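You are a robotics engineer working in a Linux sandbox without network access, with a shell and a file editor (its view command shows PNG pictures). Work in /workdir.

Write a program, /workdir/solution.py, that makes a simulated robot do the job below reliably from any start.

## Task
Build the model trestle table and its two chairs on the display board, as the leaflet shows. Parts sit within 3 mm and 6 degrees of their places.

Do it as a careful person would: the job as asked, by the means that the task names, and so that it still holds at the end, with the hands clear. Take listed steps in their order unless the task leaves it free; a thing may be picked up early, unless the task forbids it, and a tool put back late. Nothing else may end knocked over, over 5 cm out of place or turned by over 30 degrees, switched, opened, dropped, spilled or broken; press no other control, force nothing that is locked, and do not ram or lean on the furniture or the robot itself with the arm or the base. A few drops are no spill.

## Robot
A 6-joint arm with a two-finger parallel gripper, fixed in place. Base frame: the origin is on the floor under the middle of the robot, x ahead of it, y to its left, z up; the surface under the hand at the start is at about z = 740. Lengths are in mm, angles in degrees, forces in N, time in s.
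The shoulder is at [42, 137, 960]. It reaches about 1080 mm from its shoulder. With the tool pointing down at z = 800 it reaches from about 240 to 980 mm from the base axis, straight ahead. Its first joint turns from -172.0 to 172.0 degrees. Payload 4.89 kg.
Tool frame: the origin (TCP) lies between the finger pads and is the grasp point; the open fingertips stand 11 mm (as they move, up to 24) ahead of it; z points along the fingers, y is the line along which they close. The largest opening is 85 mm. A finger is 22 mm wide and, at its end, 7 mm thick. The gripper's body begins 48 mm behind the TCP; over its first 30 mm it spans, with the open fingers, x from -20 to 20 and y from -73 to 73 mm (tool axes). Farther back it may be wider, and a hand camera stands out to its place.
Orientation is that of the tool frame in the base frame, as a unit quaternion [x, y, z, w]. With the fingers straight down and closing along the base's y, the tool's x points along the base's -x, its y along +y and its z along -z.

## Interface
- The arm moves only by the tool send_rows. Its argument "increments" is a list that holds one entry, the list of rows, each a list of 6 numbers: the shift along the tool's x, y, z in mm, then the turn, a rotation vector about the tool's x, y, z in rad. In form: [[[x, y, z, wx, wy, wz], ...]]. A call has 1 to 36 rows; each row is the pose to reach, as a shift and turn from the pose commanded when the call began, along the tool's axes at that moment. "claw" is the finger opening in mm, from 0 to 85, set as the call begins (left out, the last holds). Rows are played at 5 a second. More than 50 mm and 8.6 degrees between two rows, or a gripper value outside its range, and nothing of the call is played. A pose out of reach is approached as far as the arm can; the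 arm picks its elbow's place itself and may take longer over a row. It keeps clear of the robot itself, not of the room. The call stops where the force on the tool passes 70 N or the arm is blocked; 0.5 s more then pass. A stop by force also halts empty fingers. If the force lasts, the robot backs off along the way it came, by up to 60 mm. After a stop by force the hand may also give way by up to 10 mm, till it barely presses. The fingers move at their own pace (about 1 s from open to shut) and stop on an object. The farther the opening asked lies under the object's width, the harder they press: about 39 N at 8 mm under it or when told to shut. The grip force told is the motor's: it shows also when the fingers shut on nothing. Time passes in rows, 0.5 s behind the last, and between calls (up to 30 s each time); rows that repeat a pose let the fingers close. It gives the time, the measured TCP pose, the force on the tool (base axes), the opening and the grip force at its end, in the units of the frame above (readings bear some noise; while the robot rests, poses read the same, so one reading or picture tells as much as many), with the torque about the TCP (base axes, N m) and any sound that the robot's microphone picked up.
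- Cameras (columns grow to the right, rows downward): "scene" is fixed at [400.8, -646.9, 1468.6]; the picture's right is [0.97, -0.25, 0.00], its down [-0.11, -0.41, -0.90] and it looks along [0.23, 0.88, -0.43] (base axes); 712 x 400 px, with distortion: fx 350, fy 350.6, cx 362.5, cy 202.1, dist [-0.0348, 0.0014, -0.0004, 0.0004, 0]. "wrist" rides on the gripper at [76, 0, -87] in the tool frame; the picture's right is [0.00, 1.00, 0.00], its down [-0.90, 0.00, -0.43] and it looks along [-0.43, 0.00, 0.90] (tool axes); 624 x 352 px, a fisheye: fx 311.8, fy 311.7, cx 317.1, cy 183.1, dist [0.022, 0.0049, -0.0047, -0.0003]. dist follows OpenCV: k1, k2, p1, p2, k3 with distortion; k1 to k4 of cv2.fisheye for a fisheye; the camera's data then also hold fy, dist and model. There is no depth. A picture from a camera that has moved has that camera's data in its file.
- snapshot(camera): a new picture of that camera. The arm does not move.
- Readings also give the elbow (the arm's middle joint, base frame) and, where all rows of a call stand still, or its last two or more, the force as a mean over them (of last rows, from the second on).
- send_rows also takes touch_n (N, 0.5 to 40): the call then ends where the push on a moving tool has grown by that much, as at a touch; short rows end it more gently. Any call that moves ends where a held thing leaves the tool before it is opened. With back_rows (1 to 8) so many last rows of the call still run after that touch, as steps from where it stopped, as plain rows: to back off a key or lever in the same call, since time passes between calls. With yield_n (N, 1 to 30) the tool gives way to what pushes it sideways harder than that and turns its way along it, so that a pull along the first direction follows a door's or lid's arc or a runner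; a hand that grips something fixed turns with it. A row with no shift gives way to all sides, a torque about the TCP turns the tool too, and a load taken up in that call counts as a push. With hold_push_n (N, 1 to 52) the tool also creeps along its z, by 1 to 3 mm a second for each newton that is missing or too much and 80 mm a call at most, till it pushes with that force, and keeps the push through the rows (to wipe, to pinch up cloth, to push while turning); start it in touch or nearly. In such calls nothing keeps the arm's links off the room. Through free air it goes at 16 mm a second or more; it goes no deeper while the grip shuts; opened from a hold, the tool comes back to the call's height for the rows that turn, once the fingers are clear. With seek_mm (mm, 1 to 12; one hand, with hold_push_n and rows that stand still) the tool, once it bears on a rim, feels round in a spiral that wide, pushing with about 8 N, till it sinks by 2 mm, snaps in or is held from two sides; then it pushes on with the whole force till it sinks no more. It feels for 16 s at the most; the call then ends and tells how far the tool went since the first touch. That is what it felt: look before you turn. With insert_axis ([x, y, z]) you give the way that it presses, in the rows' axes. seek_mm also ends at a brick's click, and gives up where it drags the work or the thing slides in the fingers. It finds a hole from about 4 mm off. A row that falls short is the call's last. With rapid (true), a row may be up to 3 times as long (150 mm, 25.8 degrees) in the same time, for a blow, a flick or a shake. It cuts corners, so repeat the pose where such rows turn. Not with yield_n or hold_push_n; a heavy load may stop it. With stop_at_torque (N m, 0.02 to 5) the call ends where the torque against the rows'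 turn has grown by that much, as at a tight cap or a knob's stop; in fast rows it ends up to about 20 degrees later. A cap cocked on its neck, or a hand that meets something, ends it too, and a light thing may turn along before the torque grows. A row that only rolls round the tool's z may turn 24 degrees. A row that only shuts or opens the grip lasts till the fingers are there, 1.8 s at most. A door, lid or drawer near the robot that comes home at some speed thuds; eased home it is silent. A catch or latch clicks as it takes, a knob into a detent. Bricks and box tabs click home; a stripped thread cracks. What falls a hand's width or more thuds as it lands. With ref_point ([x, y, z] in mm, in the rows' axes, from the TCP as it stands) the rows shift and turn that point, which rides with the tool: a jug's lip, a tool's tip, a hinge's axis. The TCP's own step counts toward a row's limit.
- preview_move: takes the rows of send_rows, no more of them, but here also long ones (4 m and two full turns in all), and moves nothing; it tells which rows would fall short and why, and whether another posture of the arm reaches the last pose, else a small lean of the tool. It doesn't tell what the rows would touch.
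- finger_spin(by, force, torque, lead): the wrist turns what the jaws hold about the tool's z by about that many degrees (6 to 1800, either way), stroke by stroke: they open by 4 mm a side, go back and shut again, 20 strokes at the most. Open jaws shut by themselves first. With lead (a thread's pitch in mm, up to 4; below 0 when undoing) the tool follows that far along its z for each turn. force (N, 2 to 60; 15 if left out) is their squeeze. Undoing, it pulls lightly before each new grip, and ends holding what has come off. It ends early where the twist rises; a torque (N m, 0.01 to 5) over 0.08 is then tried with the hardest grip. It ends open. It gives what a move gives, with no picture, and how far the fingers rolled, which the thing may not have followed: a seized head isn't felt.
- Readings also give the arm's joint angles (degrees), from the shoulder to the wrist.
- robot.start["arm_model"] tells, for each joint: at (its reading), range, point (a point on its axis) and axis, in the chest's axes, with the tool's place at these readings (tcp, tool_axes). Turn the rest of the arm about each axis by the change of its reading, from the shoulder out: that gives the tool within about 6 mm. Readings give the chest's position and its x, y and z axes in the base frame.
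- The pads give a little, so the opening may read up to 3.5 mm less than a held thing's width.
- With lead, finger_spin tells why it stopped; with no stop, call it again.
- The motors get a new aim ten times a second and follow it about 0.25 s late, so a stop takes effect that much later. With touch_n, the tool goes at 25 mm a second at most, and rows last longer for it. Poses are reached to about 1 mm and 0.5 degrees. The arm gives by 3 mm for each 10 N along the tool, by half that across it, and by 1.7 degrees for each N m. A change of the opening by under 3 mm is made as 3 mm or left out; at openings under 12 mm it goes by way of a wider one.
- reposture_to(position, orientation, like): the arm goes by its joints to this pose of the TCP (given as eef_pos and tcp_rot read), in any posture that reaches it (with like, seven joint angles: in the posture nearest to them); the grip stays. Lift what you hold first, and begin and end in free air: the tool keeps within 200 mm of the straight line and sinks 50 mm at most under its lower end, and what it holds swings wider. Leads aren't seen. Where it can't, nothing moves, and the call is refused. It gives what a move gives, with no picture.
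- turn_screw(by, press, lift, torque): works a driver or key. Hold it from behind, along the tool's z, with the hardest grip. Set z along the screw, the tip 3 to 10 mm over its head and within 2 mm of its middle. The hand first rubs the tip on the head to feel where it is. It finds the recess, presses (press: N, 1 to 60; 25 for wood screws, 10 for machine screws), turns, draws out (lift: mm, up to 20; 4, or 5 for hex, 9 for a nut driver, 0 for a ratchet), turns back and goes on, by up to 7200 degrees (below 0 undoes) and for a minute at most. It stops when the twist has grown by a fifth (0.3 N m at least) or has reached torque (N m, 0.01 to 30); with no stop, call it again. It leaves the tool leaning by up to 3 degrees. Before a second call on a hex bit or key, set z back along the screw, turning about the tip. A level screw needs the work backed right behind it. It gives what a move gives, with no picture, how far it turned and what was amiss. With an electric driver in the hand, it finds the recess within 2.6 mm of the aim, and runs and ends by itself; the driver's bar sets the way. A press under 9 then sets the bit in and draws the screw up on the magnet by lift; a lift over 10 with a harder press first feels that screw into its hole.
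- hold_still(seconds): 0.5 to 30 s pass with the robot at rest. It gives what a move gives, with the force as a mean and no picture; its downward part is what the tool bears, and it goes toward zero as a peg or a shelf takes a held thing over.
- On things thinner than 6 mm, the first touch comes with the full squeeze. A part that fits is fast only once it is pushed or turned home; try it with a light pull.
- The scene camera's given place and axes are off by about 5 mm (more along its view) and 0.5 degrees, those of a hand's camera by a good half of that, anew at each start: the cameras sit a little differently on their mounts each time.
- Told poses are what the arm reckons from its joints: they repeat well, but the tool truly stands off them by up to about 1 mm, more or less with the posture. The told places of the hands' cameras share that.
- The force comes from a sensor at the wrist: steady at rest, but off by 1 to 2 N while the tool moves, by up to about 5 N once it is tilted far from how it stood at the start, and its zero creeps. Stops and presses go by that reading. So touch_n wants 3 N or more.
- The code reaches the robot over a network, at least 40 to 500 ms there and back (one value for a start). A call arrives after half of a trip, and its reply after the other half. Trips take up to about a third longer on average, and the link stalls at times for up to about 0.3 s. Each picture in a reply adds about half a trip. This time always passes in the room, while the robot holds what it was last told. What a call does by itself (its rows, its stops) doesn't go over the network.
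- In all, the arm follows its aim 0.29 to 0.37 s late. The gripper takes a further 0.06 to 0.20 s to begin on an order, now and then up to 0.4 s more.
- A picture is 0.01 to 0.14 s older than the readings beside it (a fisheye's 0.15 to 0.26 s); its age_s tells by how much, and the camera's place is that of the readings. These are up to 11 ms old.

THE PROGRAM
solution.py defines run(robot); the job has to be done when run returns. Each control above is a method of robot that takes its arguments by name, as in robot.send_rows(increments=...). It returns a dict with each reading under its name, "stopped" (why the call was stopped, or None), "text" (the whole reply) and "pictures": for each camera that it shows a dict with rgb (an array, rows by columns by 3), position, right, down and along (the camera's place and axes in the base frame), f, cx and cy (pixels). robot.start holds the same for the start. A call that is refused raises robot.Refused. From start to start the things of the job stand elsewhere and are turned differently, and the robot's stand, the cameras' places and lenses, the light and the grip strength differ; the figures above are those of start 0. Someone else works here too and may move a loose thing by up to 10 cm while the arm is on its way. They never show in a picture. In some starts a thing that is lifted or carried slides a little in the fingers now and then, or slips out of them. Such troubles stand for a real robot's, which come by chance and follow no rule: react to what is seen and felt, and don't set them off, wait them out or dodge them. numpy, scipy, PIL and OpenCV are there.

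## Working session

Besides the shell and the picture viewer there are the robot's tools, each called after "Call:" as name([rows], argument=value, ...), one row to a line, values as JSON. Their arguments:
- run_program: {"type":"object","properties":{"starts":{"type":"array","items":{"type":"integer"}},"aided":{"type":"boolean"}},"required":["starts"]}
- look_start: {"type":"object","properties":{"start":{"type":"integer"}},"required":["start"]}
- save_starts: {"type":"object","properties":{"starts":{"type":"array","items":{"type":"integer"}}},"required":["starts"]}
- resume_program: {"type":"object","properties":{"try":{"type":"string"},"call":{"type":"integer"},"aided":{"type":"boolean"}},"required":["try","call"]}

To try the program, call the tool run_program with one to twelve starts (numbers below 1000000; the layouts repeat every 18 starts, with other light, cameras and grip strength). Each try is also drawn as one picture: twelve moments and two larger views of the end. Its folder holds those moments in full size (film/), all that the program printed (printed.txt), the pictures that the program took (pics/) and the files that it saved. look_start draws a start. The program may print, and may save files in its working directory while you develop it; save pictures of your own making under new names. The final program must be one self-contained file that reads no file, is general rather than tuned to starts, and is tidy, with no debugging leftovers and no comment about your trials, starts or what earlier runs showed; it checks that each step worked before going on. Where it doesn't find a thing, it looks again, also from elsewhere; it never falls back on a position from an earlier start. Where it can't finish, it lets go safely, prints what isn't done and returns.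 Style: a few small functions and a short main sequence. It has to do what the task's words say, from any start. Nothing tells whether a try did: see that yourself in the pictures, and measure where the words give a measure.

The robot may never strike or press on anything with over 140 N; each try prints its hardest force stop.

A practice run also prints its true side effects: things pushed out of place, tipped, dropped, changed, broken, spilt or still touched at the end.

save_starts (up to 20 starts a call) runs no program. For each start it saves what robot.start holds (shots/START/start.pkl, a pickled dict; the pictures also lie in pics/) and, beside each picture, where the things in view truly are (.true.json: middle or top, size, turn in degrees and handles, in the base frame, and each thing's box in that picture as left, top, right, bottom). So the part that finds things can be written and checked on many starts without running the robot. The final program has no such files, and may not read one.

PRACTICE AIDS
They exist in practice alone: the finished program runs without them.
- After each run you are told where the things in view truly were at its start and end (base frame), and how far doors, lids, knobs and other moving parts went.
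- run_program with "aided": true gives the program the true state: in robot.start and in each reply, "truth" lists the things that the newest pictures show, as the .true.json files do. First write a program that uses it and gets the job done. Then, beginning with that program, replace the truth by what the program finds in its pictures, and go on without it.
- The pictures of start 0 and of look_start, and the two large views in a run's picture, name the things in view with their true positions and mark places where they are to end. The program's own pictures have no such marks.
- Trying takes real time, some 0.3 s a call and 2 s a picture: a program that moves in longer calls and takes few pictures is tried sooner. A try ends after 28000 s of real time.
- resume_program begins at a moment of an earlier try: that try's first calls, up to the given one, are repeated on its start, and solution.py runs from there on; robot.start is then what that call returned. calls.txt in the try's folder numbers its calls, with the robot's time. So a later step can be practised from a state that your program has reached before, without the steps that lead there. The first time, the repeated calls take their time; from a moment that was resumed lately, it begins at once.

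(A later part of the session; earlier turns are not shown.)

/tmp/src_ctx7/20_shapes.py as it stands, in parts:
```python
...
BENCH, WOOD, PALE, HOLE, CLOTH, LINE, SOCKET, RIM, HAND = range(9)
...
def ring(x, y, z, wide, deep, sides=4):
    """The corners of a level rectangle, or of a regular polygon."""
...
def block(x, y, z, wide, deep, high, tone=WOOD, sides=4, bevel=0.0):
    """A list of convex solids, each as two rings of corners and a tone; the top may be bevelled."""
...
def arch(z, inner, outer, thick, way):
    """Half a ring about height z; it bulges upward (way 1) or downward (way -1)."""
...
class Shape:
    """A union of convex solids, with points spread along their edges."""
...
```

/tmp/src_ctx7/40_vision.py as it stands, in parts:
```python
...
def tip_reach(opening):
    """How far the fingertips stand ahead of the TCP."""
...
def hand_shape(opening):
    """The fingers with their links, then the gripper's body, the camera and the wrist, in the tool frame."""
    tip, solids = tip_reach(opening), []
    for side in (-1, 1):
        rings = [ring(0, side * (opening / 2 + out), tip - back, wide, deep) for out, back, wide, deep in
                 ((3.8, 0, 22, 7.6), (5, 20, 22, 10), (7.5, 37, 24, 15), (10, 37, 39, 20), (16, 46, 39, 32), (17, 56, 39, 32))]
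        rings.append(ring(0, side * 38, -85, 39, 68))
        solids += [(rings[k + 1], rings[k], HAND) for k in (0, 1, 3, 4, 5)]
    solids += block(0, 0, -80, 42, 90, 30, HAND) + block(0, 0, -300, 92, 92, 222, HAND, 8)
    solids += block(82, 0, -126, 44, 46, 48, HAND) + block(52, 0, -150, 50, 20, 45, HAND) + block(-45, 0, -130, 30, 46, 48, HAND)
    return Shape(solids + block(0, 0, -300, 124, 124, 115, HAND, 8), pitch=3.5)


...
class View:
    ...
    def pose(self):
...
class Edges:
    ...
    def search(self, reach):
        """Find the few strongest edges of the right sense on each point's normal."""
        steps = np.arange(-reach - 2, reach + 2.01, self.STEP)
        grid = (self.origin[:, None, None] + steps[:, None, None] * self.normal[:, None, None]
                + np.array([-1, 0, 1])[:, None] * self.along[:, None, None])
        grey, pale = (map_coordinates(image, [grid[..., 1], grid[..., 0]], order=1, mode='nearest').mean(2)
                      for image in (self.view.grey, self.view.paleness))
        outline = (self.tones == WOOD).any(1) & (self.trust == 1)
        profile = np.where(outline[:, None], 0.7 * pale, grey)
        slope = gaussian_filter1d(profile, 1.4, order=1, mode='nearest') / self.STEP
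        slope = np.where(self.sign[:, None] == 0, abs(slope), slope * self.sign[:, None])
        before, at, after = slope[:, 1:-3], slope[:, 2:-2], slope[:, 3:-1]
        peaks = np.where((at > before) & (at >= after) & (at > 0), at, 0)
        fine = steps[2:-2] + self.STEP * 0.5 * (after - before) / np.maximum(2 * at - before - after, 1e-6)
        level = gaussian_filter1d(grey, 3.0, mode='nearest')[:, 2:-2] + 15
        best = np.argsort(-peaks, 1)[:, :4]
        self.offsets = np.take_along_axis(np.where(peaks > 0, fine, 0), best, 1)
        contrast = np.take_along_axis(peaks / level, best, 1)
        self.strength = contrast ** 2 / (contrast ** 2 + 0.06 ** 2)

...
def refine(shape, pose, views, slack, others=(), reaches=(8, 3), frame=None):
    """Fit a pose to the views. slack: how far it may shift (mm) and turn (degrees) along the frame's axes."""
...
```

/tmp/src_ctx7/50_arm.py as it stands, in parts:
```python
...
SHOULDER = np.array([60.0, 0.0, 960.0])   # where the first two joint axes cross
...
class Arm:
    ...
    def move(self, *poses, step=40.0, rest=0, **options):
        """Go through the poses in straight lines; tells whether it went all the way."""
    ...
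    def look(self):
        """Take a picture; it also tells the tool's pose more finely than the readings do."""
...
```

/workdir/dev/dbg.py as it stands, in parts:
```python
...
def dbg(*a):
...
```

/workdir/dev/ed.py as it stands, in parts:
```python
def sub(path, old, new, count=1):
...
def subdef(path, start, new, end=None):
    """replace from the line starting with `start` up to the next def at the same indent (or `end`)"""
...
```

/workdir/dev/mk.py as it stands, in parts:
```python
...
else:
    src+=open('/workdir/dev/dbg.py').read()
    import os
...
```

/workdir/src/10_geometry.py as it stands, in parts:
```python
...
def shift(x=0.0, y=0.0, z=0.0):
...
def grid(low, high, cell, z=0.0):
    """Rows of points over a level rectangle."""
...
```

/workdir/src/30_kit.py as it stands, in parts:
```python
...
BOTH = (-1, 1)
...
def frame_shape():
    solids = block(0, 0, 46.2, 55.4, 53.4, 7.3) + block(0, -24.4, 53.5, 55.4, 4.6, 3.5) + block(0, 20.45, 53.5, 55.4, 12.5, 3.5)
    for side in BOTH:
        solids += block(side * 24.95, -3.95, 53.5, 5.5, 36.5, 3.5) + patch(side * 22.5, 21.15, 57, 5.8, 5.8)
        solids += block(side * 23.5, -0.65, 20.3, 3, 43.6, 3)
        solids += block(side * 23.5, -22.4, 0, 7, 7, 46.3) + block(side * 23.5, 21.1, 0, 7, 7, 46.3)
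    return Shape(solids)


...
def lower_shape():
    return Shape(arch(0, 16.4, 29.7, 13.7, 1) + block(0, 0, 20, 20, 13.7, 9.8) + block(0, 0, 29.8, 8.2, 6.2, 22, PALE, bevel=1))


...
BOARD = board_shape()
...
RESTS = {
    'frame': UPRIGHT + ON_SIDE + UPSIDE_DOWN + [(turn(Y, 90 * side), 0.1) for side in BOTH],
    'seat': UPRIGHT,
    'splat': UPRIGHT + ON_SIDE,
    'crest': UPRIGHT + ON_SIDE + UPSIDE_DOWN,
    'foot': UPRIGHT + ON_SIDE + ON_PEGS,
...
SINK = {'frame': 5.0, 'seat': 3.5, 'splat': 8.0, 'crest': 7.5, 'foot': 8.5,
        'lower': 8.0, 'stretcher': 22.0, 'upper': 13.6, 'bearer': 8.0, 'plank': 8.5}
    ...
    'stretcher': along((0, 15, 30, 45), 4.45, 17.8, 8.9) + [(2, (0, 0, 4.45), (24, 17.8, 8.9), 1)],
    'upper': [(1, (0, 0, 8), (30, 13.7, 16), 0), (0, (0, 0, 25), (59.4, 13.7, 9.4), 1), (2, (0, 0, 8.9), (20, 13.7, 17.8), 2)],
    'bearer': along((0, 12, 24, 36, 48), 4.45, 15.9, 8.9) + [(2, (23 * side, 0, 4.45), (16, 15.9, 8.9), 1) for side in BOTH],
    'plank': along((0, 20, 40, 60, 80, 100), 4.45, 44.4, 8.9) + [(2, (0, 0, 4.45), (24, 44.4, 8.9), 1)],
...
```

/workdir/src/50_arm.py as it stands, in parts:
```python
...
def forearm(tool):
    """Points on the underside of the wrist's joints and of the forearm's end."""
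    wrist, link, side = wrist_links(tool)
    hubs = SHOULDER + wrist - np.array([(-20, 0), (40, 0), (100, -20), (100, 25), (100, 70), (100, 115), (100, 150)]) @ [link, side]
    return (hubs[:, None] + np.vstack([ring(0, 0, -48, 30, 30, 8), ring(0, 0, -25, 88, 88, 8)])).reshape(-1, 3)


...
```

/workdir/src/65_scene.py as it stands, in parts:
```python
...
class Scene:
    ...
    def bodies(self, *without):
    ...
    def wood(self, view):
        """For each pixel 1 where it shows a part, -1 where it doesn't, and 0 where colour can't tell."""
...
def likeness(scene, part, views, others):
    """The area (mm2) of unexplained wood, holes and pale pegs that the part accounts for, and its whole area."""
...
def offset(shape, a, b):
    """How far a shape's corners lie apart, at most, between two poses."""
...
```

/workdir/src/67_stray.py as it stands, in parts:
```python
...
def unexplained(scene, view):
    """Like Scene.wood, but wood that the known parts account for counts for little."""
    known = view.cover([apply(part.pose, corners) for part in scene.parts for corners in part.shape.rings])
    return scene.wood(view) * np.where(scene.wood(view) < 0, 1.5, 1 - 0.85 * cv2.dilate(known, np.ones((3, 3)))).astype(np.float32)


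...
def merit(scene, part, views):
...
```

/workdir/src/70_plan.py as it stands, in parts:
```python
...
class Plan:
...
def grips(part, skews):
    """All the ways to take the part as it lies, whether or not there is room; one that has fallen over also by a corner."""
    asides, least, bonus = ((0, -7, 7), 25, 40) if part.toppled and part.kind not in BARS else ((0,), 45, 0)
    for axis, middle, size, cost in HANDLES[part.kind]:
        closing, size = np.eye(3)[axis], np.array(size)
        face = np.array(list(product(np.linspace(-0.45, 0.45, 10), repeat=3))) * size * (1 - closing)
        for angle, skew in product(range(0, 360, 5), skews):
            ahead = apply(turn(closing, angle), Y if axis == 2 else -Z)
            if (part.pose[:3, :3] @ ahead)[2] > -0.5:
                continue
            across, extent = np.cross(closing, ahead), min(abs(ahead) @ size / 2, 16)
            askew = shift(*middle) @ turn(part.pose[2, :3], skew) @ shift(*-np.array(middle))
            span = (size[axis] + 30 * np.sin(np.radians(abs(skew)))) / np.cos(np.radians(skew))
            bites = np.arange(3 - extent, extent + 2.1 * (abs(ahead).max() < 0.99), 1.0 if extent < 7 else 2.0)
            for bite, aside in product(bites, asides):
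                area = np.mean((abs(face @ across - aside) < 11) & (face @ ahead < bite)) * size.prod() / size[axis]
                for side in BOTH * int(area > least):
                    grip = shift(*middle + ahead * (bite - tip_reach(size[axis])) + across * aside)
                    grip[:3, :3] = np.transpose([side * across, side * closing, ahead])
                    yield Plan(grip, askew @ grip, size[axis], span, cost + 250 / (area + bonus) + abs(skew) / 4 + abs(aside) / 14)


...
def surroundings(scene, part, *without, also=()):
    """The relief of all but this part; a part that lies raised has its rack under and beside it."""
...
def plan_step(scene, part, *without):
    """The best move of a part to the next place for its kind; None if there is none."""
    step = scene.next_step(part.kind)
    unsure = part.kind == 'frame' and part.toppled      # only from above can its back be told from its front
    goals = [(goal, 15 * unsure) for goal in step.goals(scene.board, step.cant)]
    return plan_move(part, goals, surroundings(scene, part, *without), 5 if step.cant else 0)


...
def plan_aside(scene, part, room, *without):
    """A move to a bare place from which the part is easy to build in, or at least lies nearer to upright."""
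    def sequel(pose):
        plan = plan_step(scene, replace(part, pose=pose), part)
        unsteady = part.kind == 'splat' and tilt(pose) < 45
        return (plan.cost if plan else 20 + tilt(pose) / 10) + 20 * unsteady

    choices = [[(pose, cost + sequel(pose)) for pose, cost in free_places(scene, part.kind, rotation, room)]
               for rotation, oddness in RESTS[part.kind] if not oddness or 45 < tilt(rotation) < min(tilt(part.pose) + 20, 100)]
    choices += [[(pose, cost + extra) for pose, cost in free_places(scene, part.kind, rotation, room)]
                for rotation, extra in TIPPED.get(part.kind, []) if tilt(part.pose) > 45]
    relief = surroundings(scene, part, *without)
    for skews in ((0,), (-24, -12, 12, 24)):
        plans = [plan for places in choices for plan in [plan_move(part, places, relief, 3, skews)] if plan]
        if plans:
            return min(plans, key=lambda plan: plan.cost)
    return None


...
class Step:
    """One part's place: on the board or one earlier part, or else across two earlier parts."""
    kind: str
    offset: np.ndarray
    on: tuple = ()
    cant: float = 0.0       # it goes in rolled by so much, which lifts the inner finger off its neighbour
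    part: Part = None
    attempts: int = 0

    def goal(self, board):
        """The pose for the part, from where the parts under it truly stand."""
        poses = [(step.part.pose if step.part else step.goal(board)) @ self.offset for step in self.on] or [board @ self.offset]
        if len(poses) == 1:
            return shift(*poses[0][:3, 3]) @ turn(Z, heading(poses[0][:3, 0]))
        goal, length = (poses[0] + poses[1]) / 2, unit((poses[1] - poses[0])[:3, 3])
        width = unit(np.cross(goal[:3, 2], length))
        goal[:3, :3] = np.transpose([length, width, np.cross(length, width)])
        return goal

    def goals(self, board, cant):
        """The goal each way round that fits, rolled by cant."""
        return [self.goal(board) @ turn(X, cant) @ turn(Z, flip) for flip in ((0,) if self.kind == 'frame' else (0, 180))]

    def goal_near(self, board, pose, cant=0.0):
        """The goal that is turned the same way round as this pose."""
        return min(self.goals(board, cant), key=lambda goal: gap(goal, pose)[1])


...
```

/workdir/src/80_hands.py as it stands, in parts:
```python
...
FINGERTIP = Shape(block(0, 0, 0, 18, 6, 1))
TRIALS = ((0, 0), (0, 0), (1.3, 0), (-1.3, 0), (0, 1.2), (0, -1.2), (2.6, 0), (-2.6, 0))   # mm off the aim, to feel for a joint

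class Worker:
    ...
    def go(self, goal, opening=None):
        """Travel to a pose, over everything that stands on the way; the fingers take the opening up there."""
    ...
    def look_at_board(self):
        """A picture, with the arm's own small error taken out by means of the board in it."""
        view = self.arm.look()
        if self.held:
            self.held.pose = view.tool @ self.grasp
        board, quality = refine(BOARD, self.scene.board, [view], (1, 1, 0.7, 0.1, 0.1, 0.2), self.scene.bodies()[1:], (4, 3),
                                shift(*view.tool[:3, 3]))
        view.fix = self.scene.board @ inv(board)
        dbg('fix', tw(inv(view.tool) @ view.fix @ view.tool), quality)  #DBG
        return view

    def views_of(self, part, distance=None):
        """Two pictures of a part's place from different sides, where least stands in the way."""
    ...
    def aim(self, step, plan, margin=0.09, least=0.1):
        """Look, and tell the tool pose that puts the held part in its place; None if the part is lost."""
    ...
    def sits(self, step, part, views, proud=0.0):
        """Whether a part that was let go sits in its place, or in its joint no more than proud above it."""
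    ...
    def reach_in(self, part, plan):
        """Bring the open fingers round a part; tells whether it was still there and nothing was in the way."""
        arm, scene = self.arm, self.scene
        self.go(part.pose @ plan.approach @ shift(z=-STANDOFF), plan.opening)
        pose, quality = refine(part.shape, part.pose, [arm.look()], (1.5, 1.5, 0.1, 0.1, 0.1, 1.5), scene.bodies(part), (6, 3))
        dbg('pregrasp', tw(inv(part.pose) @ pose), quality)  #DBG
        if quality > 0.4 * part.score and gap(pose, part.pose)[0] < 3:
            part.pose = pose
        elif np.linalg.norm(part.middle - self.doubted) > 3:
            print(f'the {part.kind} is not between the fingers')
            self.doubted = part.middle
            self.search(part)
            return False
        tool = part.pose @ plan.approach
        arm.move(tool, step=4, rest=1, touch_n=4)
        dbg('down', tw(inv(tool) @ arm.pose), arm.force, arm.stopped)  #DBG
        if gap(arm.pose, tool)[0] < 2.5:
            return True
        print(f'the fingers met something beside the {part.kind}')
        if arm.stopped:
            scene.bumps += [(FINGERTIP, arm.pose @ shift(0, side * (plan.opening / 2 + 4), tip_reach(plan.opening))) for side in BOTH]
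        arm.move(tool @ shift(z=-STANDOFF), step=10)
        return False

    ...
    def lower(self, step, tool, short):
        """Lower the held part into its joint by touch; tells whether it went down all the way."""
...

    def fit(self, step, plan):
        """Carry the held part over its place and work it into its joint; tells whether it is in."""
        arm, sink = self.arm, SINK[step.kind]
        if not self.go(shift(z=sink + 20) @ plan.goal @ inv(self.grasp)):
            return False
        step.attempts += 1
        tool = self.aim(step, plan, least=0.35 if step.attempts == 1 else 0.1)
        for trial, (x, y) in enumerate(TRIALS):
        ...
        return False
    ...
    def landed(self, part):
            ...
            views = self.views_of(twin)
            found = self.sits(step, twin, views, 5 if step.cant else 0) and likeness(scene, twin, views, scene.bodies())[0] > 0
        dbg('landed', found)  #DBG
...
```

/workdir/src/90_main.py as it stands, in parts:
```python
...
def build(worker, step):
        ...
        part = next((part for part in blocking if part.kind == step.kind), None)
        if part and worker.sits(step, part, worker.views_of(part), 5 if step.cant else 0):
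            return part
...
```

```bash
cd /workdir && cat > /tmp/e.py <<'EOF'
import sys; sys.path.insert(0,'/workdir/dev')
from ed import *
sub('30_kit.py',"block(0, -24.4, 53.5, 55.4, 4.6, 3.5) + block(0, 20.45, 53.5, 55.4, 12.5, 3.5)","block(0, -24.4, 53.5, 55.4, 4.6, 3.5)\n    solids += block(0, 20.45, 53.5, 55.4, 12.5, 3.5)")
sub('30_kit.py',"    return Shape(arch(0, 16.4, 29.7, 13.7, 1) + block(0, 0, 20, 20, 13.7, 9.8) + block(0, 0, 29.8, 8.2, 6.2, 22, PALE, bevel=1))",
"    tenon = block(0, 0, 29.8, 8.2, 6.2, 22, PALE, bevel=1)\n    return Shape(arch(0, 16.4, 29.7, 13.7, 1) + block(0, 0, 20, 20, 13.7, 9.8) + tenon)")
sub('30_kit.py',"(59.4, 13.7, 9.4), 1), (2, (0, 0, 8.9)","(59.4, 13.7, 9.4), 1),\n              (2, (0, 0, 8.9)")
sub('40_vision.py',"""    tip, solids = tip_reach(opening), []
    for side in (-1, 1):
        rings = [ring(0, side * (opening / 2 + out), tip - back, wide, deep) for out, back, wide, deep in
                 ((3.8, 0, 22, 7.6), (5, 20, 22, 10), (7.5, 37, 24, 15), (10, 37, 39, 20), (16, 46, 39, 32), (17, 56, 39, 32))]
""","""    tip, solids = tip_reach(opening), []
    finger = (3.8, 0, 22, 7.6), (5, 20, 22, 10), (7.5, 37, 24, 15), (10, 37, 39, 20), (16, 46, 39, 32), (17, 56, 39, 32)
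    for side in BOTH:
        rings = [ring(0, side * (opening / 2 + out), tip - back, wide, deep) for out, back, wide, deep in finger]
""")
sub('40_vision.py',""" + block(-45, 0, -130, 30, 46, 48, HAND)
    return Shape(solids + block(0, 0, -300, 124, 124, 115, HAND, 8), pitch=3.5)""","""
    solids += block(-45, 0, -130, 30, 46, 48, HAND) + block(0, 0, -300, 124, 124, 115, HAND, 8)
    return Shape(solids, pitch=3.5)""")
sub('40_vision.py',"""        grid = (self.origin[:, None, None] + steps[:, None, None] * self.normal[:, None, None]
                + np""","""        spots = (self.origin[:, None, None] + steps[:, None, None] * self.normal[:, None, None]
                 + np""")
sub('40_vision.py',"[grid[..., 1], grid[..., 0]]","[spots[..., 1], spots[..., 0]]")
sub('50_arm.py',"    hubs = SHOULDER + wrist - np.array([(-20, 0), (40, 0), (100, -20), (100, 25), (100, 70), (100, 115), (100, 150)]) @ [link, side]",
"    stations = np.array([(-20, 0), (40, 0), (100, -20), (100, 25), (100, 70), (100, 115), (100, 150)])\n    hubs = SHOULDER + wrist - stations @ [link, side]")
sub('67_stray.py',"    return scene.wood(view) * np.where(scene.wood(view) < 0, 1.5, 1 - 0.85 * cv2.dilate(known, np.ones((3, 3)))).astype(np.float32)",
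"    weight = np.where(scene.wood(view) < 0, 1.5, 1 - 0.85 * cv2.dilate(known, np.ones((3, 3))))\n    return scene.wood(view) * np.float32(weight)")
sub('70_plan.py',"                    yield Plan(grip, askew @ grip, size[axis], span, cost + 250 / (area + bonus) + abs(skew) / 4 + abs(aside) / 14)",
"                    risk = 250 / (area + bonus) + abs(skew) / 4 + abs(aside) / 14\n                    yield Plan(grip, askew @ grip, size[axis], span, cost + risk)")
sub('70_plan.py',"for rotation, oddness in RESTS[part.kind] if not oddness or","for rotation, oddness in RESTS[part.kind]\n               if not oddness or")
sub('70_plan.py',"        poses = [(step.part.pose if step.part else step.goal(board)) @ self.offset for step in self.on] or [board @ self.offset]",
"        bases = [step.part.pose if step.part else step.goal(board) for step in self.on] or [board]\n        poses = [base @ self.offset for base in bases]")
sub('80_hands.py',"TRIALS = ((0, 0), (0, 0), (1.3, 0), (-1.3, 0), (0, 1.2), (0, -1.2), (2.6, 0), (-2.6, 0))   # mm off the aim, to feel for a joint",
"# How far off its aim (mm) a part is lowered, one after the other, to feel for its joint.\nPROBES = ((0, 0), (0, 0), (1.3, 0), (-1.3, 0), (0, 1.2), (0, -1.2), (2.6, 0), (-2.6, 0))")
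sub('80_hands.py',"        pose, quality = refine(part.shape, part.pose, [arm.look()], (1.5, 1.5, 0.1, 0.1, 0.1, 1.5), scene.bodies(part), (6, 3))",
"        slack = (1.5, 1.5, 0.1, 0.1, 0.1, 1.5)\n        pose, quality = refine(part.shape, part.pose, [arm.look()], slack, scene.bodies(part), (6, 3))")
sub('80_hands.py',"            scene.bumps += [(FINGERTIP, arm.pose @ shift(0, side * (plan.opening / 2 + 4), tip_reach(plan.opening))) for side in BOTH]",
"            tips = [shift(0, side * (plan.opening / 2 + 4), tip_reach(plan.opening)) for side in BOTH]\n            scene.bumps += [(FINGERTIP, arm.pose @ tip) for tip in tips]")
sub('80_hands.py',"""        board, quality = refine(BOARD, self.scene.board, [view], (1, 1, 0.7, 0.1, 0.1, 0.2), self.scene.bodies()[1:], (4, 3),
                                shift(*view.tool[:3, 3]))""","""        board, _ = refine(BOARD, self.scene.board, [view], (1, 1, 0.7, 0.1, 0.1, 0.2), self.scene.bodies()[1:], (4, 3),
                          shift(*view.tool[:3, 3]))""")
sub('80_hands.py',"view.fix @ view.tool), quality)  #DBG","view.fix @ view.tool), _)  #DBG")
subdef('80_hands.py','def fit(','''    def is_in(self, step, plan):
        """Look whether the held part itself has gone home, and not just slid up in the fingers."""
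        tool = self.aim(step, plan, 0.15, 0)
        if tool is None:
            return False
        dbg('in?', offset(self.held.shape, self.arm.pose @ self.grasp, shift(z=plan.short) @ tool @ self.grasp))  #DBG
        return offset(self.held.shape, self.arm.pose @ self.grasp, shift(z=plan.short) @ tool @ self.grasp) < 3.5

    def fit(self, step, plan):
        """Carry the held part over its place and work it into its joint; tells whether it is in."""
        arm, sink = self.arm, SINK[step.kind]
        if not self.go(shift(z=sink + 20) @ plan.goal @ inv(self.grasp)):
            return False
        step.attempts += 1
        tool = self.aim(step, plan, least=0.35 if step.attempts == 1 else 0.1)
        for k, (x, y) in enumerate(NUDGES):
            if tool is None or not arm.move(shift(z=max(0, tool[2, 3] + sink + 2 - arm.pose[2, 3])) @ arm.pose,
                                            shift(z=sink + 5) @ tool, step=5, rest=2):
                return False
            tool = self.aim(step, plan, 0.03 if k == 1 else 0.09)
            if tool is None:
                return False
            aside = shift(*x * np.cross(Z, tool[:3, 1]) + y * tool[:3, 1])
            if self.lower(step, aside @ tool, plan.short):
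                if self.is_in(step, plan):
                    return True
                tool = self.aim(step, plan, 0.15, 0)
        return False
''')
sub('80_hands.py','PROBES = ','NUDGES = ')
sub('80_hands.py',"            found = self.sits(step, twin, views, 5 if step.cant else 0) and likeness(scene, twin, views, scene.bodies())[0] > 0",
"            found = self.sits(step, twin, views, step.proud) and merit(scene, twin, views) > 0")
sub('90_main.py',"worker.sits(step, part, worker.views_of(part), 5 if step.cant else 0)","worker.sits(step, part, worker.views_of(part), step.proud)")
sub('70_plan.py',"surroundings(scene, part, *without), 5 if step.cant else 0)","surroundings(scene, part, *without), step.proud)")
sub('70_plan.py',"""    attempts: int = 0

""","""    attempts: int = 0

    @property
    def proud(self):
        \"\"\"How far (mm) above its seat the part may be left, to be pressed home at the end.\"\"\"
        return 5.0 if self.cant else 0.0

""")
EOF
python /tmp/e.py; grep -n "def is_in" -A32 src/80_hands.py | tail -14
```

```text
268-            tool = self.aim(step, plan, 0.03 if k == 1 else 0.09)
269-            if tool is None:
270-                return False
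271-            aside = shift(*x * np.cross(Z, tool[:3, 1]) + y * tool[:3, 1])
272-            if self.lower(step, aside @ tool, plan.short):
273-                if self.is_in(step, plan):
274-                    return True
275-                tool = self.aim(step, plan, 0.15, 0)
276-        return False
277-
278-    def touch(self, point, yaw, opening, force):
279-        """Lower the fingertips to either side of a point; tells how far above it they meet something."""
280-        tool = upright(point + tip_reach(opening) * Z, yaw)
281-        self.go(shift(z=20) @ tool, opening)
```

```bash
cd /workdir && cat > /tmp/e.py <<'EOF'
import sys; sys.path.insert(0,'/workdir/dev')
from ed import *
subdef('80_hands.py','def is_in(','''    def arrived(self, tool):
        """Whether the held part is where this tool pose would have it; it may have slid up in the fingers instead."""
        dbg('in?', offset(self.held.shape, self.arm.pose @ self.grasp, tool @ self.grasp))  #DBG
        return offset(self.held.shape, self.arm.pose @ self.grasp, tool @ self.grasp) < 3.5
''')
sub('80_hands.py',"""                if self.is_in(step, plan):
                    return True
                tool = self.aim(step, plan, 0.15, 0)
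""","""                tool = self.aim(step, plan, 0.15, 0)
                if tool is not None and self.arrived(shift(z=plan.short) @ tool):
                    return True
""")
EOF
python /tmp/e.py; python dev/mk.py final; python /tmp/chk.py; python -c "import solution"; sed -n '/^def set_up/,$p' solution.py | tail -32; cp solution.py /tmp/final_v1.py
```

```text
long tumbled 31
long build 25
unused def run
long __init__ 30
        worker.touch(step.part.pose[:3, 3] + 2 * 8.9 * Z, heading(step.part.pose[:3, 1]), 85, 8)
    for step in [step for step in steps if step.kind == 'splat']:
        worker.square(step.part)


def review(worker, steps):
    """Look over the finished model; a topmost part that doesn't sit in its place counts as loose again."""
    for step in [step for step in steps if step.kind in ('seat', 'crest', 'plank')]:
        if not worker.sits(step, step.part, worker.views_of(step.part)):
            print(f'a {step.kind} is not in its place')
            step.part.built, step.part = False, None


def run(robot):
    arm, steps, worker = Arm(robot), leaflet_steps(), None
    try:
        worker = set_up(arm, steps)
        for _ in range(3):
            for step in [step for step in steps if not step.part]:
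                step.part = build(worker, step)
                step.part.built = True
            firm_up(worker)
            review(worker, steps)
            if all(step.part for step in steps):
                break
    except (Trouble, robot.Refused) as trouble:
        print(f'stopped: {trouble}')
        if worker and worker.held:
            worker.put_back()
    arm.move(withdrawn(arm.pose, BENCH_Z + 300))
    missing = [step.kind for step in steps if not step.part]
    print('not built in: ' + ', '.join(missing) if missing else 'the table and both chairs are built')
```

Call:
run_program(starts=[72,73,74,75,76,77,78,79,80])

```text
start 72: the program ran to its end; ended at 1228 s after 538 calls; force stops 0; side effects: none; picture: runs/026_start72/film.png
truly, at the start (base frame, mm): table foot middle [678.0, 128.0, 750.0], turned 29.0 degrees; lower arch middle [630.0, 244.0, 766.0], turned -41.0 degrees; upper arch middle [728.0, 179.0, 759.0], turned -143.0 degrees; table bearer middle [306.0, 360.0, 748.0], turned 48.0 degrees; chair frame middle [772.0, -32.0, 769.0], turned 129.0 degrees; chair splat middle [788.0, 351.0, 776.0], turned -45.0 degrees; crest rail middle [700.0, -8.0, 748.0], turned 61.0 degrees; leather seat middle [814.0, 133.0, 747.0], turned 45.0 degrees; table foot middle [563.0, 135.0, 750.0], turned 68.0 degrees; lower arch middle [484.0, 205.0, 766.0], turned 28.0 degrees; upper arch middle [668.0, 523.0, 759.0], turned 28.0 degrees; table bearer middle [449.0, 325.0, 760.0], turned -141.0 degrees; chair frame middle [739.0, 556.0, 769.0], turned 178.0 degrees; chair splat middle [856.0, 283.0, 776.0], turned -45.0 degrees; crest rail middle [746.0, 67.0, 748.0], turned -121.0 degrees; leather seat middle [916.0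, 183.0, 747.0], turned 113.0 degrees
truly, at the end (base frame, mm): chair frame middle [637.0, 455.0, 777.0], turned -45.0 degrees; chair splat middle [570.0, 553.0, 830.0], turned -45.0 degrees; crest rail middle [651.0, 470.0, 864.0], turned 135.0 degrees; leather seat middle [634.0, 452.0, 809.0], turned -45.0 degrees; table foot middle [465.0, 476.0, 764.0], turned 135.0 degrees; table bearer middle [576.0, 367.0, 843.0], turned -45.0 degrees; chair frame middle [555.0, 538.0, 777.0], turned -45.0 degrees; chair splat middle [652.0, 470.0, 830.0], turned -45.0 degrees; crest rail middle [570.0, 552.0, 864.0], turned -45.0 degrees; leather seat middle [552.0, 535.0, 809.0], turned 135.0 degrees; table plank middle [521.0, 422.0, 848.0], turned 135.0 degrees; table plank middle [553.0, 454.0, 848.0], turned 135.0 degrees; table plank middle [488.0, 390.0, 848.0], turned 135.0 degrees; display board middle [542.0, 443.0, 751.0], turned -45.0 degrees; short batten rest middle [417.0, 304.0, 746.0], turned -54.0 degrees; parts block middle [801.0, 296.0, 749.0], turned -45.0 degrees
the frame is not between the fingers
the table and both chairs are built

start 73: the program ran to its end; ended at 1229 s after 547 calls; force stops 0; side effects: none; picture: runs/026_start73/film.png
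truly, at the start (base frame, mm): table foot middle [792.0, 159.0, 750.0], turned 166.0 degrees; lower arch middle [499.0, 332.0, 766.0], turned 127.0 degrees; upper arch middle [820.0, 508.0, 759.0], turned 76.0 degrees; table bearer middle [287.0, 469.0, 748.0], turned 45.0 degrees; chair frame middle [637.0, 375.0, 769.0], turned -125.0 degrees; chair splat middle [772.0, 479.0, 776.0], turned -45.0 degrees; crest rail middle [575.0, 315.0, 748.0], turned -163.0 degrees; leather seat middle [900.0, 464.0, 747.0], turned 88.0 degrees; table foot middle [641.0, 216.0, 750.0], turned 42.0 degrees; lower arch middle [571.0, 222.0, 766.0], turned 44.0 degrees; upper arch middle [740.0, 267.0, 759.0], turned 144.0 degrees; table bearer middle [339.0, 513.0, 758.0], turned 77.0 degrees; chair frame middle [730.0, 337.0, 769.0], turned -45.0 degrees; chair splat middle [840.0, 412.0, 776.0], turned -45.0 degrees; crest rail middle [660.0, 257.0, 748.0], turned 117.0 degrees; leather seat middle [970.0, 332.0, 747.0], turned -147.0 degrees
truly, at the end (base frame, mm): table foot middle [574.0, 507.0, 764.0], turned 135.0 degrees; lower arch middle [464.0, 617.0, 792.0], turned 135.0 degrees; chair frame middle [636.0, 597.0, 777.0], turned -45.0 degrees; chair splat middle [569.0, 694.0, 830.0], turned -45.0 degrees; crest rail middle [651.0, 612.0, 864.0], turned 134.0 degrees; leather seat middle [551.0, 676.0, 809.0], turned 135.0 degrees; table foot middle [464.0, 618.0, 764.0], turned 135.0 degrees; lower arch middle [574.0, 507.0, 792.0], turned 135.0 degrees; table bearer middle [575.0, 507.0, 843.0], turned 135.0 degrees; chair frame middle [554.0, 679.0, 777.0], turned -45.0 degrees; chair splat middle [651.0, 612.0, 830.0], turned -45.0 degrees; crest rail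 middle [569.0, 694.0, 864.0], turned 135.0 degrees; leather seat middle [633.0, 594.0, 809.0], turned 135.0 degrees; table stretcher middle [519.0, 563.0, 800.0], turned 135.0 degrees; table plank middle [519.0, 562.0, 848.0], turned 135.0 degrees; table plank middle [552.0, 594.0, 848.0], turned 135.0 degrees
the fingers met something beside the bearer
the fingers met something beside the bearer
the table and both chairs are built

start 74: the program ran to its end; ended at 1347 s after 574 calls; force stops 0; side effects: none; picture: runs/026_start74/film.png
truly, at the start (base frame, mm): table foot middle [602.0, 225.0, 750.0], turned 43.0 degrees; lower arch middle [872.0, 108.0, 766.0], turned -49.0 degrees; upper arch middle [701.0, 636.0, 759.0], turned -121.0 degrees; table bearer middle [343.0, 493.0, 748.0], turned -88.0 degrees; chair frame middle [959.0, 360.0, 769.0], turned -41.0 degrees; chair splat middle [795.0, 458.0, 776.0], turned -45.0 degrees; crest rail middle [711.0, 221.0, 748.0], turned -116.0 degrees; leather seat middle [763.0, 297.0, 747.0], turned 151.0 degrees; table foot middle [693.0, 111.0, 750.0], turned 45.0 degrees; lower arch middle [892.0, 298.0, 766.0], turned 167.0 degrees; upper arch middle [856.0, 504.0, 759.0], turned -175.0 degrees; table bearer middle [545.0, 375.0, 756.0], turned 46.0 degrees; chair frame middle [664.0, 333.0, 769.0], turned -53.0 degrees; chair splat middle [864.0, 390.0, 776.0], turned -45.0 degrees; crest rail middle [799.0, 136.0, 748.0], turned -144.0 degrees; leather seat middle [818.0, 243.0, 747.0], turned -52.0 degrees
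truly, at the end (base frame, mm): table foot middle [611.0, 472.0, 764.0], turned 135.0 degrees; chair frame middle [672.0, 562.0, 777.0], turned -45.0 degrees; chair splat middle [605.0, 659.0, 830.0], turned -45.0 degrees; crest rail middle [605.0, 659.0, 864.0], turned -45.0 degrees; leather seat middle [587.0, 640.0, 809.0], turned 135.0 degrees; table foot middle [500.0, 582.0, 764.0], turned 135.0 degrees; table bearer middle [611.0, 472.0, 843.0], turned 135.0 degrees; chair frame middle [590.0, 643.0, 777.0], turned -45.0 degrees; chair splat middle [687.0, 577.0, 830.0], turned -45.0 degrees; crest rail middle [687.0, 577.0, 864.0], turned 135.0 degrees; leather seat middle [669.0, 558.0, 809.0], turned -45.0 degrees; table plank middle [556.0, 527.0, 848.0], turned 135.0 degrees; table plank middle [588.0, 559.0, 848.0], turned 135.0 degrees; table plank middle [523.0, 493.0, 848.0], turned 135.0 degrees; display board middle [578.0, 549.0, 751.0], turned -45.0 degrees; short batten rest middle [465.0, 401.0, 746.0], turned -32.0 degrees
the stretcher was not gripped as planned
the table and both chairs are built

start 75: the program ran to its end; ended at 1186 s after 527 calls; force stops 0; side effects: none; picture: runs/026_start75/film.png
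truly, at the start (base frame, mm): table foot middle [524.0, 193.0, 750.0], turned 130.0 degrees; lower arch middle [811.0, -12.0, 766.0], turned -72.0 degrees; upper arch middle [785.0, 89.0, 759.0], turned -131.0 degrees; table bearer middle [393.0, 265.0, 760.0], turned -133.0 degrees; chair frame middle [810.0, 484.0, 769.0], turned 149.0 degrees; chair splat middle [772.0, 338.0, 776.0], turned -45.0 degrees; crest rail middle [716.0, 13.0, 748.0], turned 43.0 degrees; leather seat middle [867.0, 33.0, 747.0], turned -116.0 degrees; table foot middle [652.0, 251.0, 750.0], turned 96.0 degrees; lower arch middle [961.0, 357.0, 766.0], turned 37.0 degrees; upper arch middle [563.0, 137.0, 759.0], turned -138.0 degrees; table bearer middle [463.0, 272.0, 760.0], turned 40.0 degrees; chair frame middle [720.0, 167.0, 769.0], turned -31.0 degrees; chair splat middle [840.0, 270.0, 776.0], turned -45.0 degrees; crest rail middle [820.0, 135.0, 748.0], turned -160.0 degrees; leather seat middle [682.0, 88.0, 747.0], turned -119.0 degrees
truly, at the end (base frame, mm): table foot middle [464.0, 476.0, 764.0], turned 135.0 degrees; lower arch middle [464.0, 475.0, 792.0], turned -45.0 degrees; chair frame middle [637.0, 455.0, 777.0], turned -45.0 degrees; chair splat middle [651.0, 470.0, 830.0], turned -45.0 degrees; crest rail middle [569.0, 553.0, 864.0], turned 135.0 degrees; leather seat middle [551.0, 535.0, 809.0], turned -46.0 degrees; table foot middle [575.0, 366.0, 764.0], turned 135.0 degrees; lower arch middle [575.0, 366.0, 792.0], turned -45.0 degrees; table bearer middle [575.0, 365.0, 843.0], turned 135.0 degrees; chair frame middle [554.0, 538.0, 777.0], turned -45.0 degrees; chair splat middle [569.0, 552.0, 830.0], turned -45.0 degrees; crest rail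 middle [651.0, 470.0, 864.0], turned 134.0 degrees; leather seat middle [634.0, 453.0, 809.0], turned 134.0 degrees; table stretcher middle [520.0, 421.0, 800.0], turned -45.0 degrees; table plank middle [552.0, 452.0, 848.0], turned -44.0 degrees; table plank middle [488.0, 387.0, 848.0], turned -45.0 degrees
the table and both chairs are built

start 76: the program ran to its end; ended at 1399 s after 583 calls; force stops 0; side effects: none; picture: runs/026_start76/film.png
truly, at the start (base frame, mm): table foot middle [474.0, -283.0, 750.0], turned -45.0 degrees; lower arch middle [872.0, -434.0, 766.0], turned 49.0 degrees; upper arch middle [389.0, -546.0, 759.0], turned -177.0 degrees; table bearer middle [692.0, -24.0, 748.0], turned 120.0 degrees; chair frame middle [660.0, -647.0, 769.0], turned 179.0 degrees; chair splat middle [691.0, -489.0, 776.0], turned -135.0 degrees; crest rail middle [542.0, -354.0, 748.0], turned -20.0 degrees; leather seat middle [426.0, -584.0, 747.0], turned 57.0 degrees; table foot middle [371.0, -385.0, 750.0], turned -45.0 degrees; lower arch middle [571.0, -195.0, 766.0], turned 154.0 degrees; upper arch middle [466.0, -590.0, 761.0], turned -123.0 degrees; table bearer middle [684.0, -174.0, 760.0], turned 141.0 degrees; chair frame middle [555.0, -609.0, 769.0], turned 46.0 degrees; chair splat middle [624.0, -557.0, 776.0], turned -135.0 degrees; crest rail middle [536.0, -427.0, 748.0], turned 105.0 degrees; leather seat middle [393.0, -475.0, 747.0], turned -43.0 degrees
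truly, at the end (base frame, mm): table foot middle [719.0, -293.0, 764.0], turned 45.0 degrees; chair frame middle [891.0, -272.0, 777.0], turned -135.0 degrees; chair splat middle [906.0, -287.0, 830.0], turned -135.0 degrees; crest rail middle [905.0, -287.0, 864.0], turned 45.0 degrees; leather seat middle [806.0, -350.0, 809.0], turned 45.0 degrees; table bearer middle [719.0, -293.0, 843.0], turned 44.0 degrees; chair frame middle [809.0, -353.0, 777.0], turned -135.0 degrees; chair splat middle [823.0, -368.0, 830.0], turned -135.0 degrees; crest rail middle [823.0, -369.0, 864.0], turned 45.0 degrees; leather seat middle [887.0, -269.0, 809.0], turned 45.0 degrees; table plank middle [774.0, -237.0, 848.0], turned -135.0 degrees; table plank middle [806.0, -270.0, 848.0], turned -135.0 degrees; table plank middle [742.0, -205.0, 848.0], turned 45.0 degrees; display board middle [797.0, -260.0, 751.0], turned -135.0 degrees; short batten rest middle [669.0, -132.0, 746.0], turned -135.0 degrees; long batten rest middle [983.0, 0.0, 746.0], turned -135.0 degrees
the frame is not between the fingers
the upper is not where it was seen
the table and both chairs are built

start 77: the program ran to its end; ended at 1342 s after 604 calls; force stops 0; side effects: none; picture: runs/026_start77/film.png
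truly, at the start (base frame, mm): table foot middle [533.0, 307.0, 750.0], turned 65.0 degrees; lower arch middle [408.0, 337.0, 766.0], turned 14.0 degrees; upper arch middle [614.0, 182.0, 759.0], turned -48.0 degrees; table bearer middle [325.0, 419.0, 760.0], turned 49.0 degrees; chair frame middle [795.0, 644.0, 769.0], turned 48.0 degrees; chair splat middle [737.0, 444.0, 776.0], turned -45.0 degrees; crest rail middle [441.0, 379.0, 748.0], turned 150.0 degrees; leather seat middle [864.0, 197.0, 747.0], turned -137.0 degrees; table foot middle [727.0, 76.0, 750.0], turned -32.0 degrees; lower arch middle [885.0, 328.0, 766.0], turned 29.0 degrees; upper arch middle [668.0, 141.0, 759.0], turned -43.0 degrees; table bearer middle [241.0, 535.0, 748.0], turned -114.0 degrees; chair frame middle [772.0, 231.0, 769.0], turned 48.0 degrees; chair splat middle [805.0, 376.0, 776.0], turned -45.0 degrees; crest rail middle [651.0, 243.0, 748.0], turned -19.0 degrees; leather seat middle [896.0, 444.0, 747.0], turned 135.0 degrees
truly, at the end (base frame, mm): chair frame middle [601.0, 562.0, 777.0], turned -45.0 degrees; chair splat middle [616.0, 577.0, 830.0], turned -45.0 degrees; crest rail middle [535.0, 658.0, 864.0], turned 135.0 degrees; leather seat middle [517.0, 640.0, 809.0], turned 135.0 degrees; table bearer middle [541.0, 472.0, 843.0], turned 135.0 degrees; chair frame middle [520.0, 643.0, 777.0], turned -45.0 degrees; chair splat middle [535.0, 658.0, 830.0], turned -45.0 degrees; crest rail middle [616.0, 577.0, 864.0], turned -45.0 degrees; leather seat middle [598.0, 559.0, 809.0], turned 135.0 degrees; table plank middle [517.0, 559.0, 848.0], turned 136.0 degrees; table plank middle [486.0, 527.0, 848.0], turned 136.0 degrees; table plank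 middle [453.0, 493.0, 848.0], turned 136.0 degrees; display board middle [507.0, 549.0, 751.0], turned -45.0 degrees; short batten rest middle [340.0, 437.0, 746.0], turned -41.0 degrees; parts block middle [750.0, 389.0, 749.0], turned -45.0 degrees; long batten rest middle [253.0, 746.0, 746.0], turned -35.0 degrees
the bearer is not between the fingers
the bearer is not where it was seen
the table and both chairs are built

start 78: the program ran to its end; ended at 1465 s after 606 calls; force stops 0; side effects: none; picture: runs/026_start78/film.png
truly, at the start (base frame, mm): table foot middle [644.0, 17.0, 750.0], turned 154.0 degrees; lower arch middle [498.0, 110.0, 766.0], turned -66.0 degrees; upper arch middle [515.0, 617.0, 759.0], turned 26.0 degrees; table bearer middle [283.0, 360.0, 760.0], turned 50.0 degrees; chair frame middle [482.0, 311.0, 769.0], turned 38.0 degrees; chair splat middle [650.0, 425.0, 776.0], turned -46.0 degrees; crest rail middle [398.0, 300.0, 748.0], turned -17.0 degrees; leather seat middle [765.0, 182.0, 747.0], turned 167.0 degrees; table foot middle [557.0, 166.0, 750.0], turned -107.0 degrees; lower arch middle [573.0, 293.0, 766.0], turned -165.0 degrees; upper arch middle [642.0, 108.0, 747.0], turned 100.0 degrees; table bearer middle [306.0, 390.0, 760.0], turned 50.0 degrees; chair frame middle [741.0, 87.0, 769.0], turned -38.0 degrees; chair splat middle [716.0, 356.0, 776.0], turned -46.0 degrees; crest rail middle [453.0, 237.0, 748.0], turned -91.0 degrees; leather seat middle [682.0, 156.0, 747.0], turned 159.0 degrees
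truly, at the end (base frame, mm): table bearer middle [434.0, 437.0, 843.0], turned 135.0 degrees; chair frame middle [495.0, 526.0, 777.0], turned -45.0 degrees; chair splat middle [428.0, 623.0, 830.0], turned -45.0 degrees; crest rail middle [510.0, 541.0, 864.0], turned -45.0 degrees; leather seat middle [492.0, 523.0, 809.0], turned 135.0 degrees; chair frame middle [413.0, 608.0, 777.0], turned -45.0 degrees; chair splat middle [510.0, 541.0, 830.0], turned -45.0 degrees; crest rail middle [428.0, 623.0, 864.0], turned -45.0 degrees; leather seat middle [411.0, 605.0, 809.0], turned -45.0 degrees; table plank middle [379.0, 493.0, 848.0], turned 135.0 degrees; table plank middle [411.0, 525.0, 848.0], turned 135.0 degrees; table plank middle [347.0, 459.0, 848.0], turned 135.0 degrees; display board middle [401.0, 514.0, 751.0], turned -45.0 degrees; short batten rest middle [290.0, 372.0, 746.0], turned -40.0 degrees; parts block middle [661.0, 370.0, 749.0], turned -46.0 degrees
the table and both chairs are built

start 79: the program ran to its end; ended at 1230 s after 564 calls; force stops 0; side effects: none; picture: runs/026_start79/film.png
truly, at the start (base frame, mm): table foot middle [606.0, 178.0, 750.0], turned 49.0 degrees; lower arch middle [667.0, 79.0, 766.0], turned -16.0 degrees; upper arch middle [885.0, 232.0, 753.0], turned 119.0 degrees; table bearer middle [531.0, 299.0, 755.0], turned 72.0 degrees; chair frame middle [915.0, 394.0, 769.0], turned 27.0 degrees; chair splat middle [797.0, 374.0, 776.0], turned -41.0 degrees; crest rail middle [485.0, 227.0, 748.0], turned 141.0 degrees; leather seat middle [1002.0, 274.0, 747.0], turned 19.0 degrees; table foot middle [850.0, 115.0, 750.0], turned -69.0 degrees; lower arch middle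 [830.0, -24.0, 766.0], turned 46.0 degrees; upper arch middle [745.0, 42.0, 759.0], turned 125.0 degrees; table bearer middle [222.0, 494.0, 748.0], turned -137.0 degrees; chair frame middle [829.0, 507.0, 769.0], turned 171.0 degrees; chair splat middle [870.0, 311.0, 776.0], turned -41.0 degrees; crest rail middle [697.0, 226.0, 748.0], turned -123.0 degrees; leather seat middle [736.0, 111.0, 747.0], turned -177.0 degrees
truly, at the end (base frame, mm): table foot middle [610.0, 401.0, 764.0], turned 135.0 degrees; lower arch middle [610.0, 401.0, 792.0], turned -45.0 degrees; chair frame middle [672.0, 491.0, 777.0], turned -45.0 degrees; chair splat middle [687.0, 506.0, 830.0], turned -45.0 degrees; crest rail middle [688.0, 506.0, 864.0], turned 135.0 degrees; leather seat middle [670.0, 488.0, 809.0], turned -45.0 degrees; table foot middle [500.0, 512.0, 764.0], turned -45.0 degrees; lower arch middle [500.0, 512.0, 792.0], turned 135.0 degrees; table bearer middle [611.0, 401.0, 843.0], turned 135.0 degrees; chair frame middle [590.0, 573.0, 777.0], turned -45.0 degrees; chair splat middle [605.0, 588.0, 830.0], turned -45.0 degrees; crest rail middle [605.0, 589.0, 864.0], turned -45.0 degrees; leather seat middle [587.0, 570.0, 809.0], turned 135.0 degrees; table stretcher middle [556.0, 457.0, 800.0], turned 135.0 degrees; table plank middle [588.0, 489.0, 848.0], turned 135.0 degrees; table plank middle [556.0, 456.0, 848.0], turned 135.0 degrees
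the table and both chairs are built

start 80: the program ran to its end; ended at 1318 s after 575 calls; force stops 0; side effects: none; picture: runs/026_start80/film.png
truly, at the start (base frame, mm): table foot middle [473.0, 312.0, 750.0], turned -120.0 degrees; lower arch middle [779.0, 601.0, 766.0], turned -136.0 degrees; upper arch middle [789.0, 212.0, 759.0], turned -101.0 degrees; table bearer middle [397.0, 445.0, 760.0], turned 61.0 degrees; chair frame middle [669.0, 383.0, 769.0], turned 155.0 degrees; chair splat middle [790.0, 488.0, 776.0], turned -49.0 degrees; crest rail middle [603.0, 231.0, 748.0], turned 140.0 degrees; leather seat middle [636.0, 314.0, 747.0], turned -45.0 degrees; table foot middle [689.0, 172.0, 750.0], turned -101.0 degrees; lower arch middle [533.0, 357.0, 766.0], turned -15.0 degrees; upper arch middle [908.0, 298.0, 760.0], turned 106.0 degrees; table bearer middle [251.0, 524.0, 748.0], turned -134.0 degrees; chair frame middle [751.0, 316.0, 769.0], turned -32.0 degrees; chair splat middle [853.0, 416.0, 776.0], turned -49.0 degrees; crest rail middle [576.0, 279.0, 748.0], turned 47.0 degrees; leather seat middle [858.0, 295.0, 747.0], turned -138.0 degrees
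truly, at the end (base frame, mm): table foot middle [575.0, 507.0, 764.0], turned -45.0 degrees; lower arch middle [576.0, 507.0, 792.0], turned 135.0 degrees; table bearer middle [577.0, 507.0, 843.0], turned 135.0 degrees; chair frame middle [637.0, 597.0, 777.0], turned -45.0 degrees; chair splat middle [570.0, 694.0, 830.0], turned -45.0 degrees; crest rail middle [652.0, 612.0, 864.0], turned 135.0 degrees; leather seat middle [552.0, 677.0, 809.0], turned -45.0 degrees; table foot middle [465.0, 617.0, 764.0], turned -45.0 degrees; lower arch middle [466.0, 618.0, 792.0], turned -45.0 degrees; chair frame middle [555.0, 679.0, 777.0], turned -45.0 degrees; chair splat middle [652.0, 612.0, 830.0], turned -45.0 degrees; crest rail middle [570.0, 694.0, 864.0], turned 135.0 degrees; leather seat middle [635.0, 594.0, 809.0], turned -45.0 degrees; table stretcher middle [521.0, 562.0, 800.0], turned 135.0 degrees; table plank middle [522.0, 562.0, 848.0], turned 135.0 degrees; table plank middle [554.0, 594.0, 848.0], turned 135.0 degrees
the lower is not where it was seen
the upper is not where it was seen
the table and both chairs are built
```

```bash
cd /workdir; cmp solution.py /tmp/final_v1.py && echo same; ls runs/026_start77 runs/026_start77/film; ls runs/026_start77/pics | grep -v "_wrist\.\(png\|json\)" | head; cat runs/026_start77/printed.txt | head
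```

```text
same
runs/026_start77:
calls.txt
film
film.png
pics
printed.txt
solution.py

runs/026_start77/film:
00_0s.png
01_49s.png
02_125s.png
03_160s.png
04_232s.png
05_323s.png
06_449s.png
07_623s.png
08_860s.png
09_1009s.png
10_1180s.png
11_1342s.png
000_scene.json
000_scene.png
the bearer is not between the fingers
the bearer is not where it was seen
the table and both chairs are built
```

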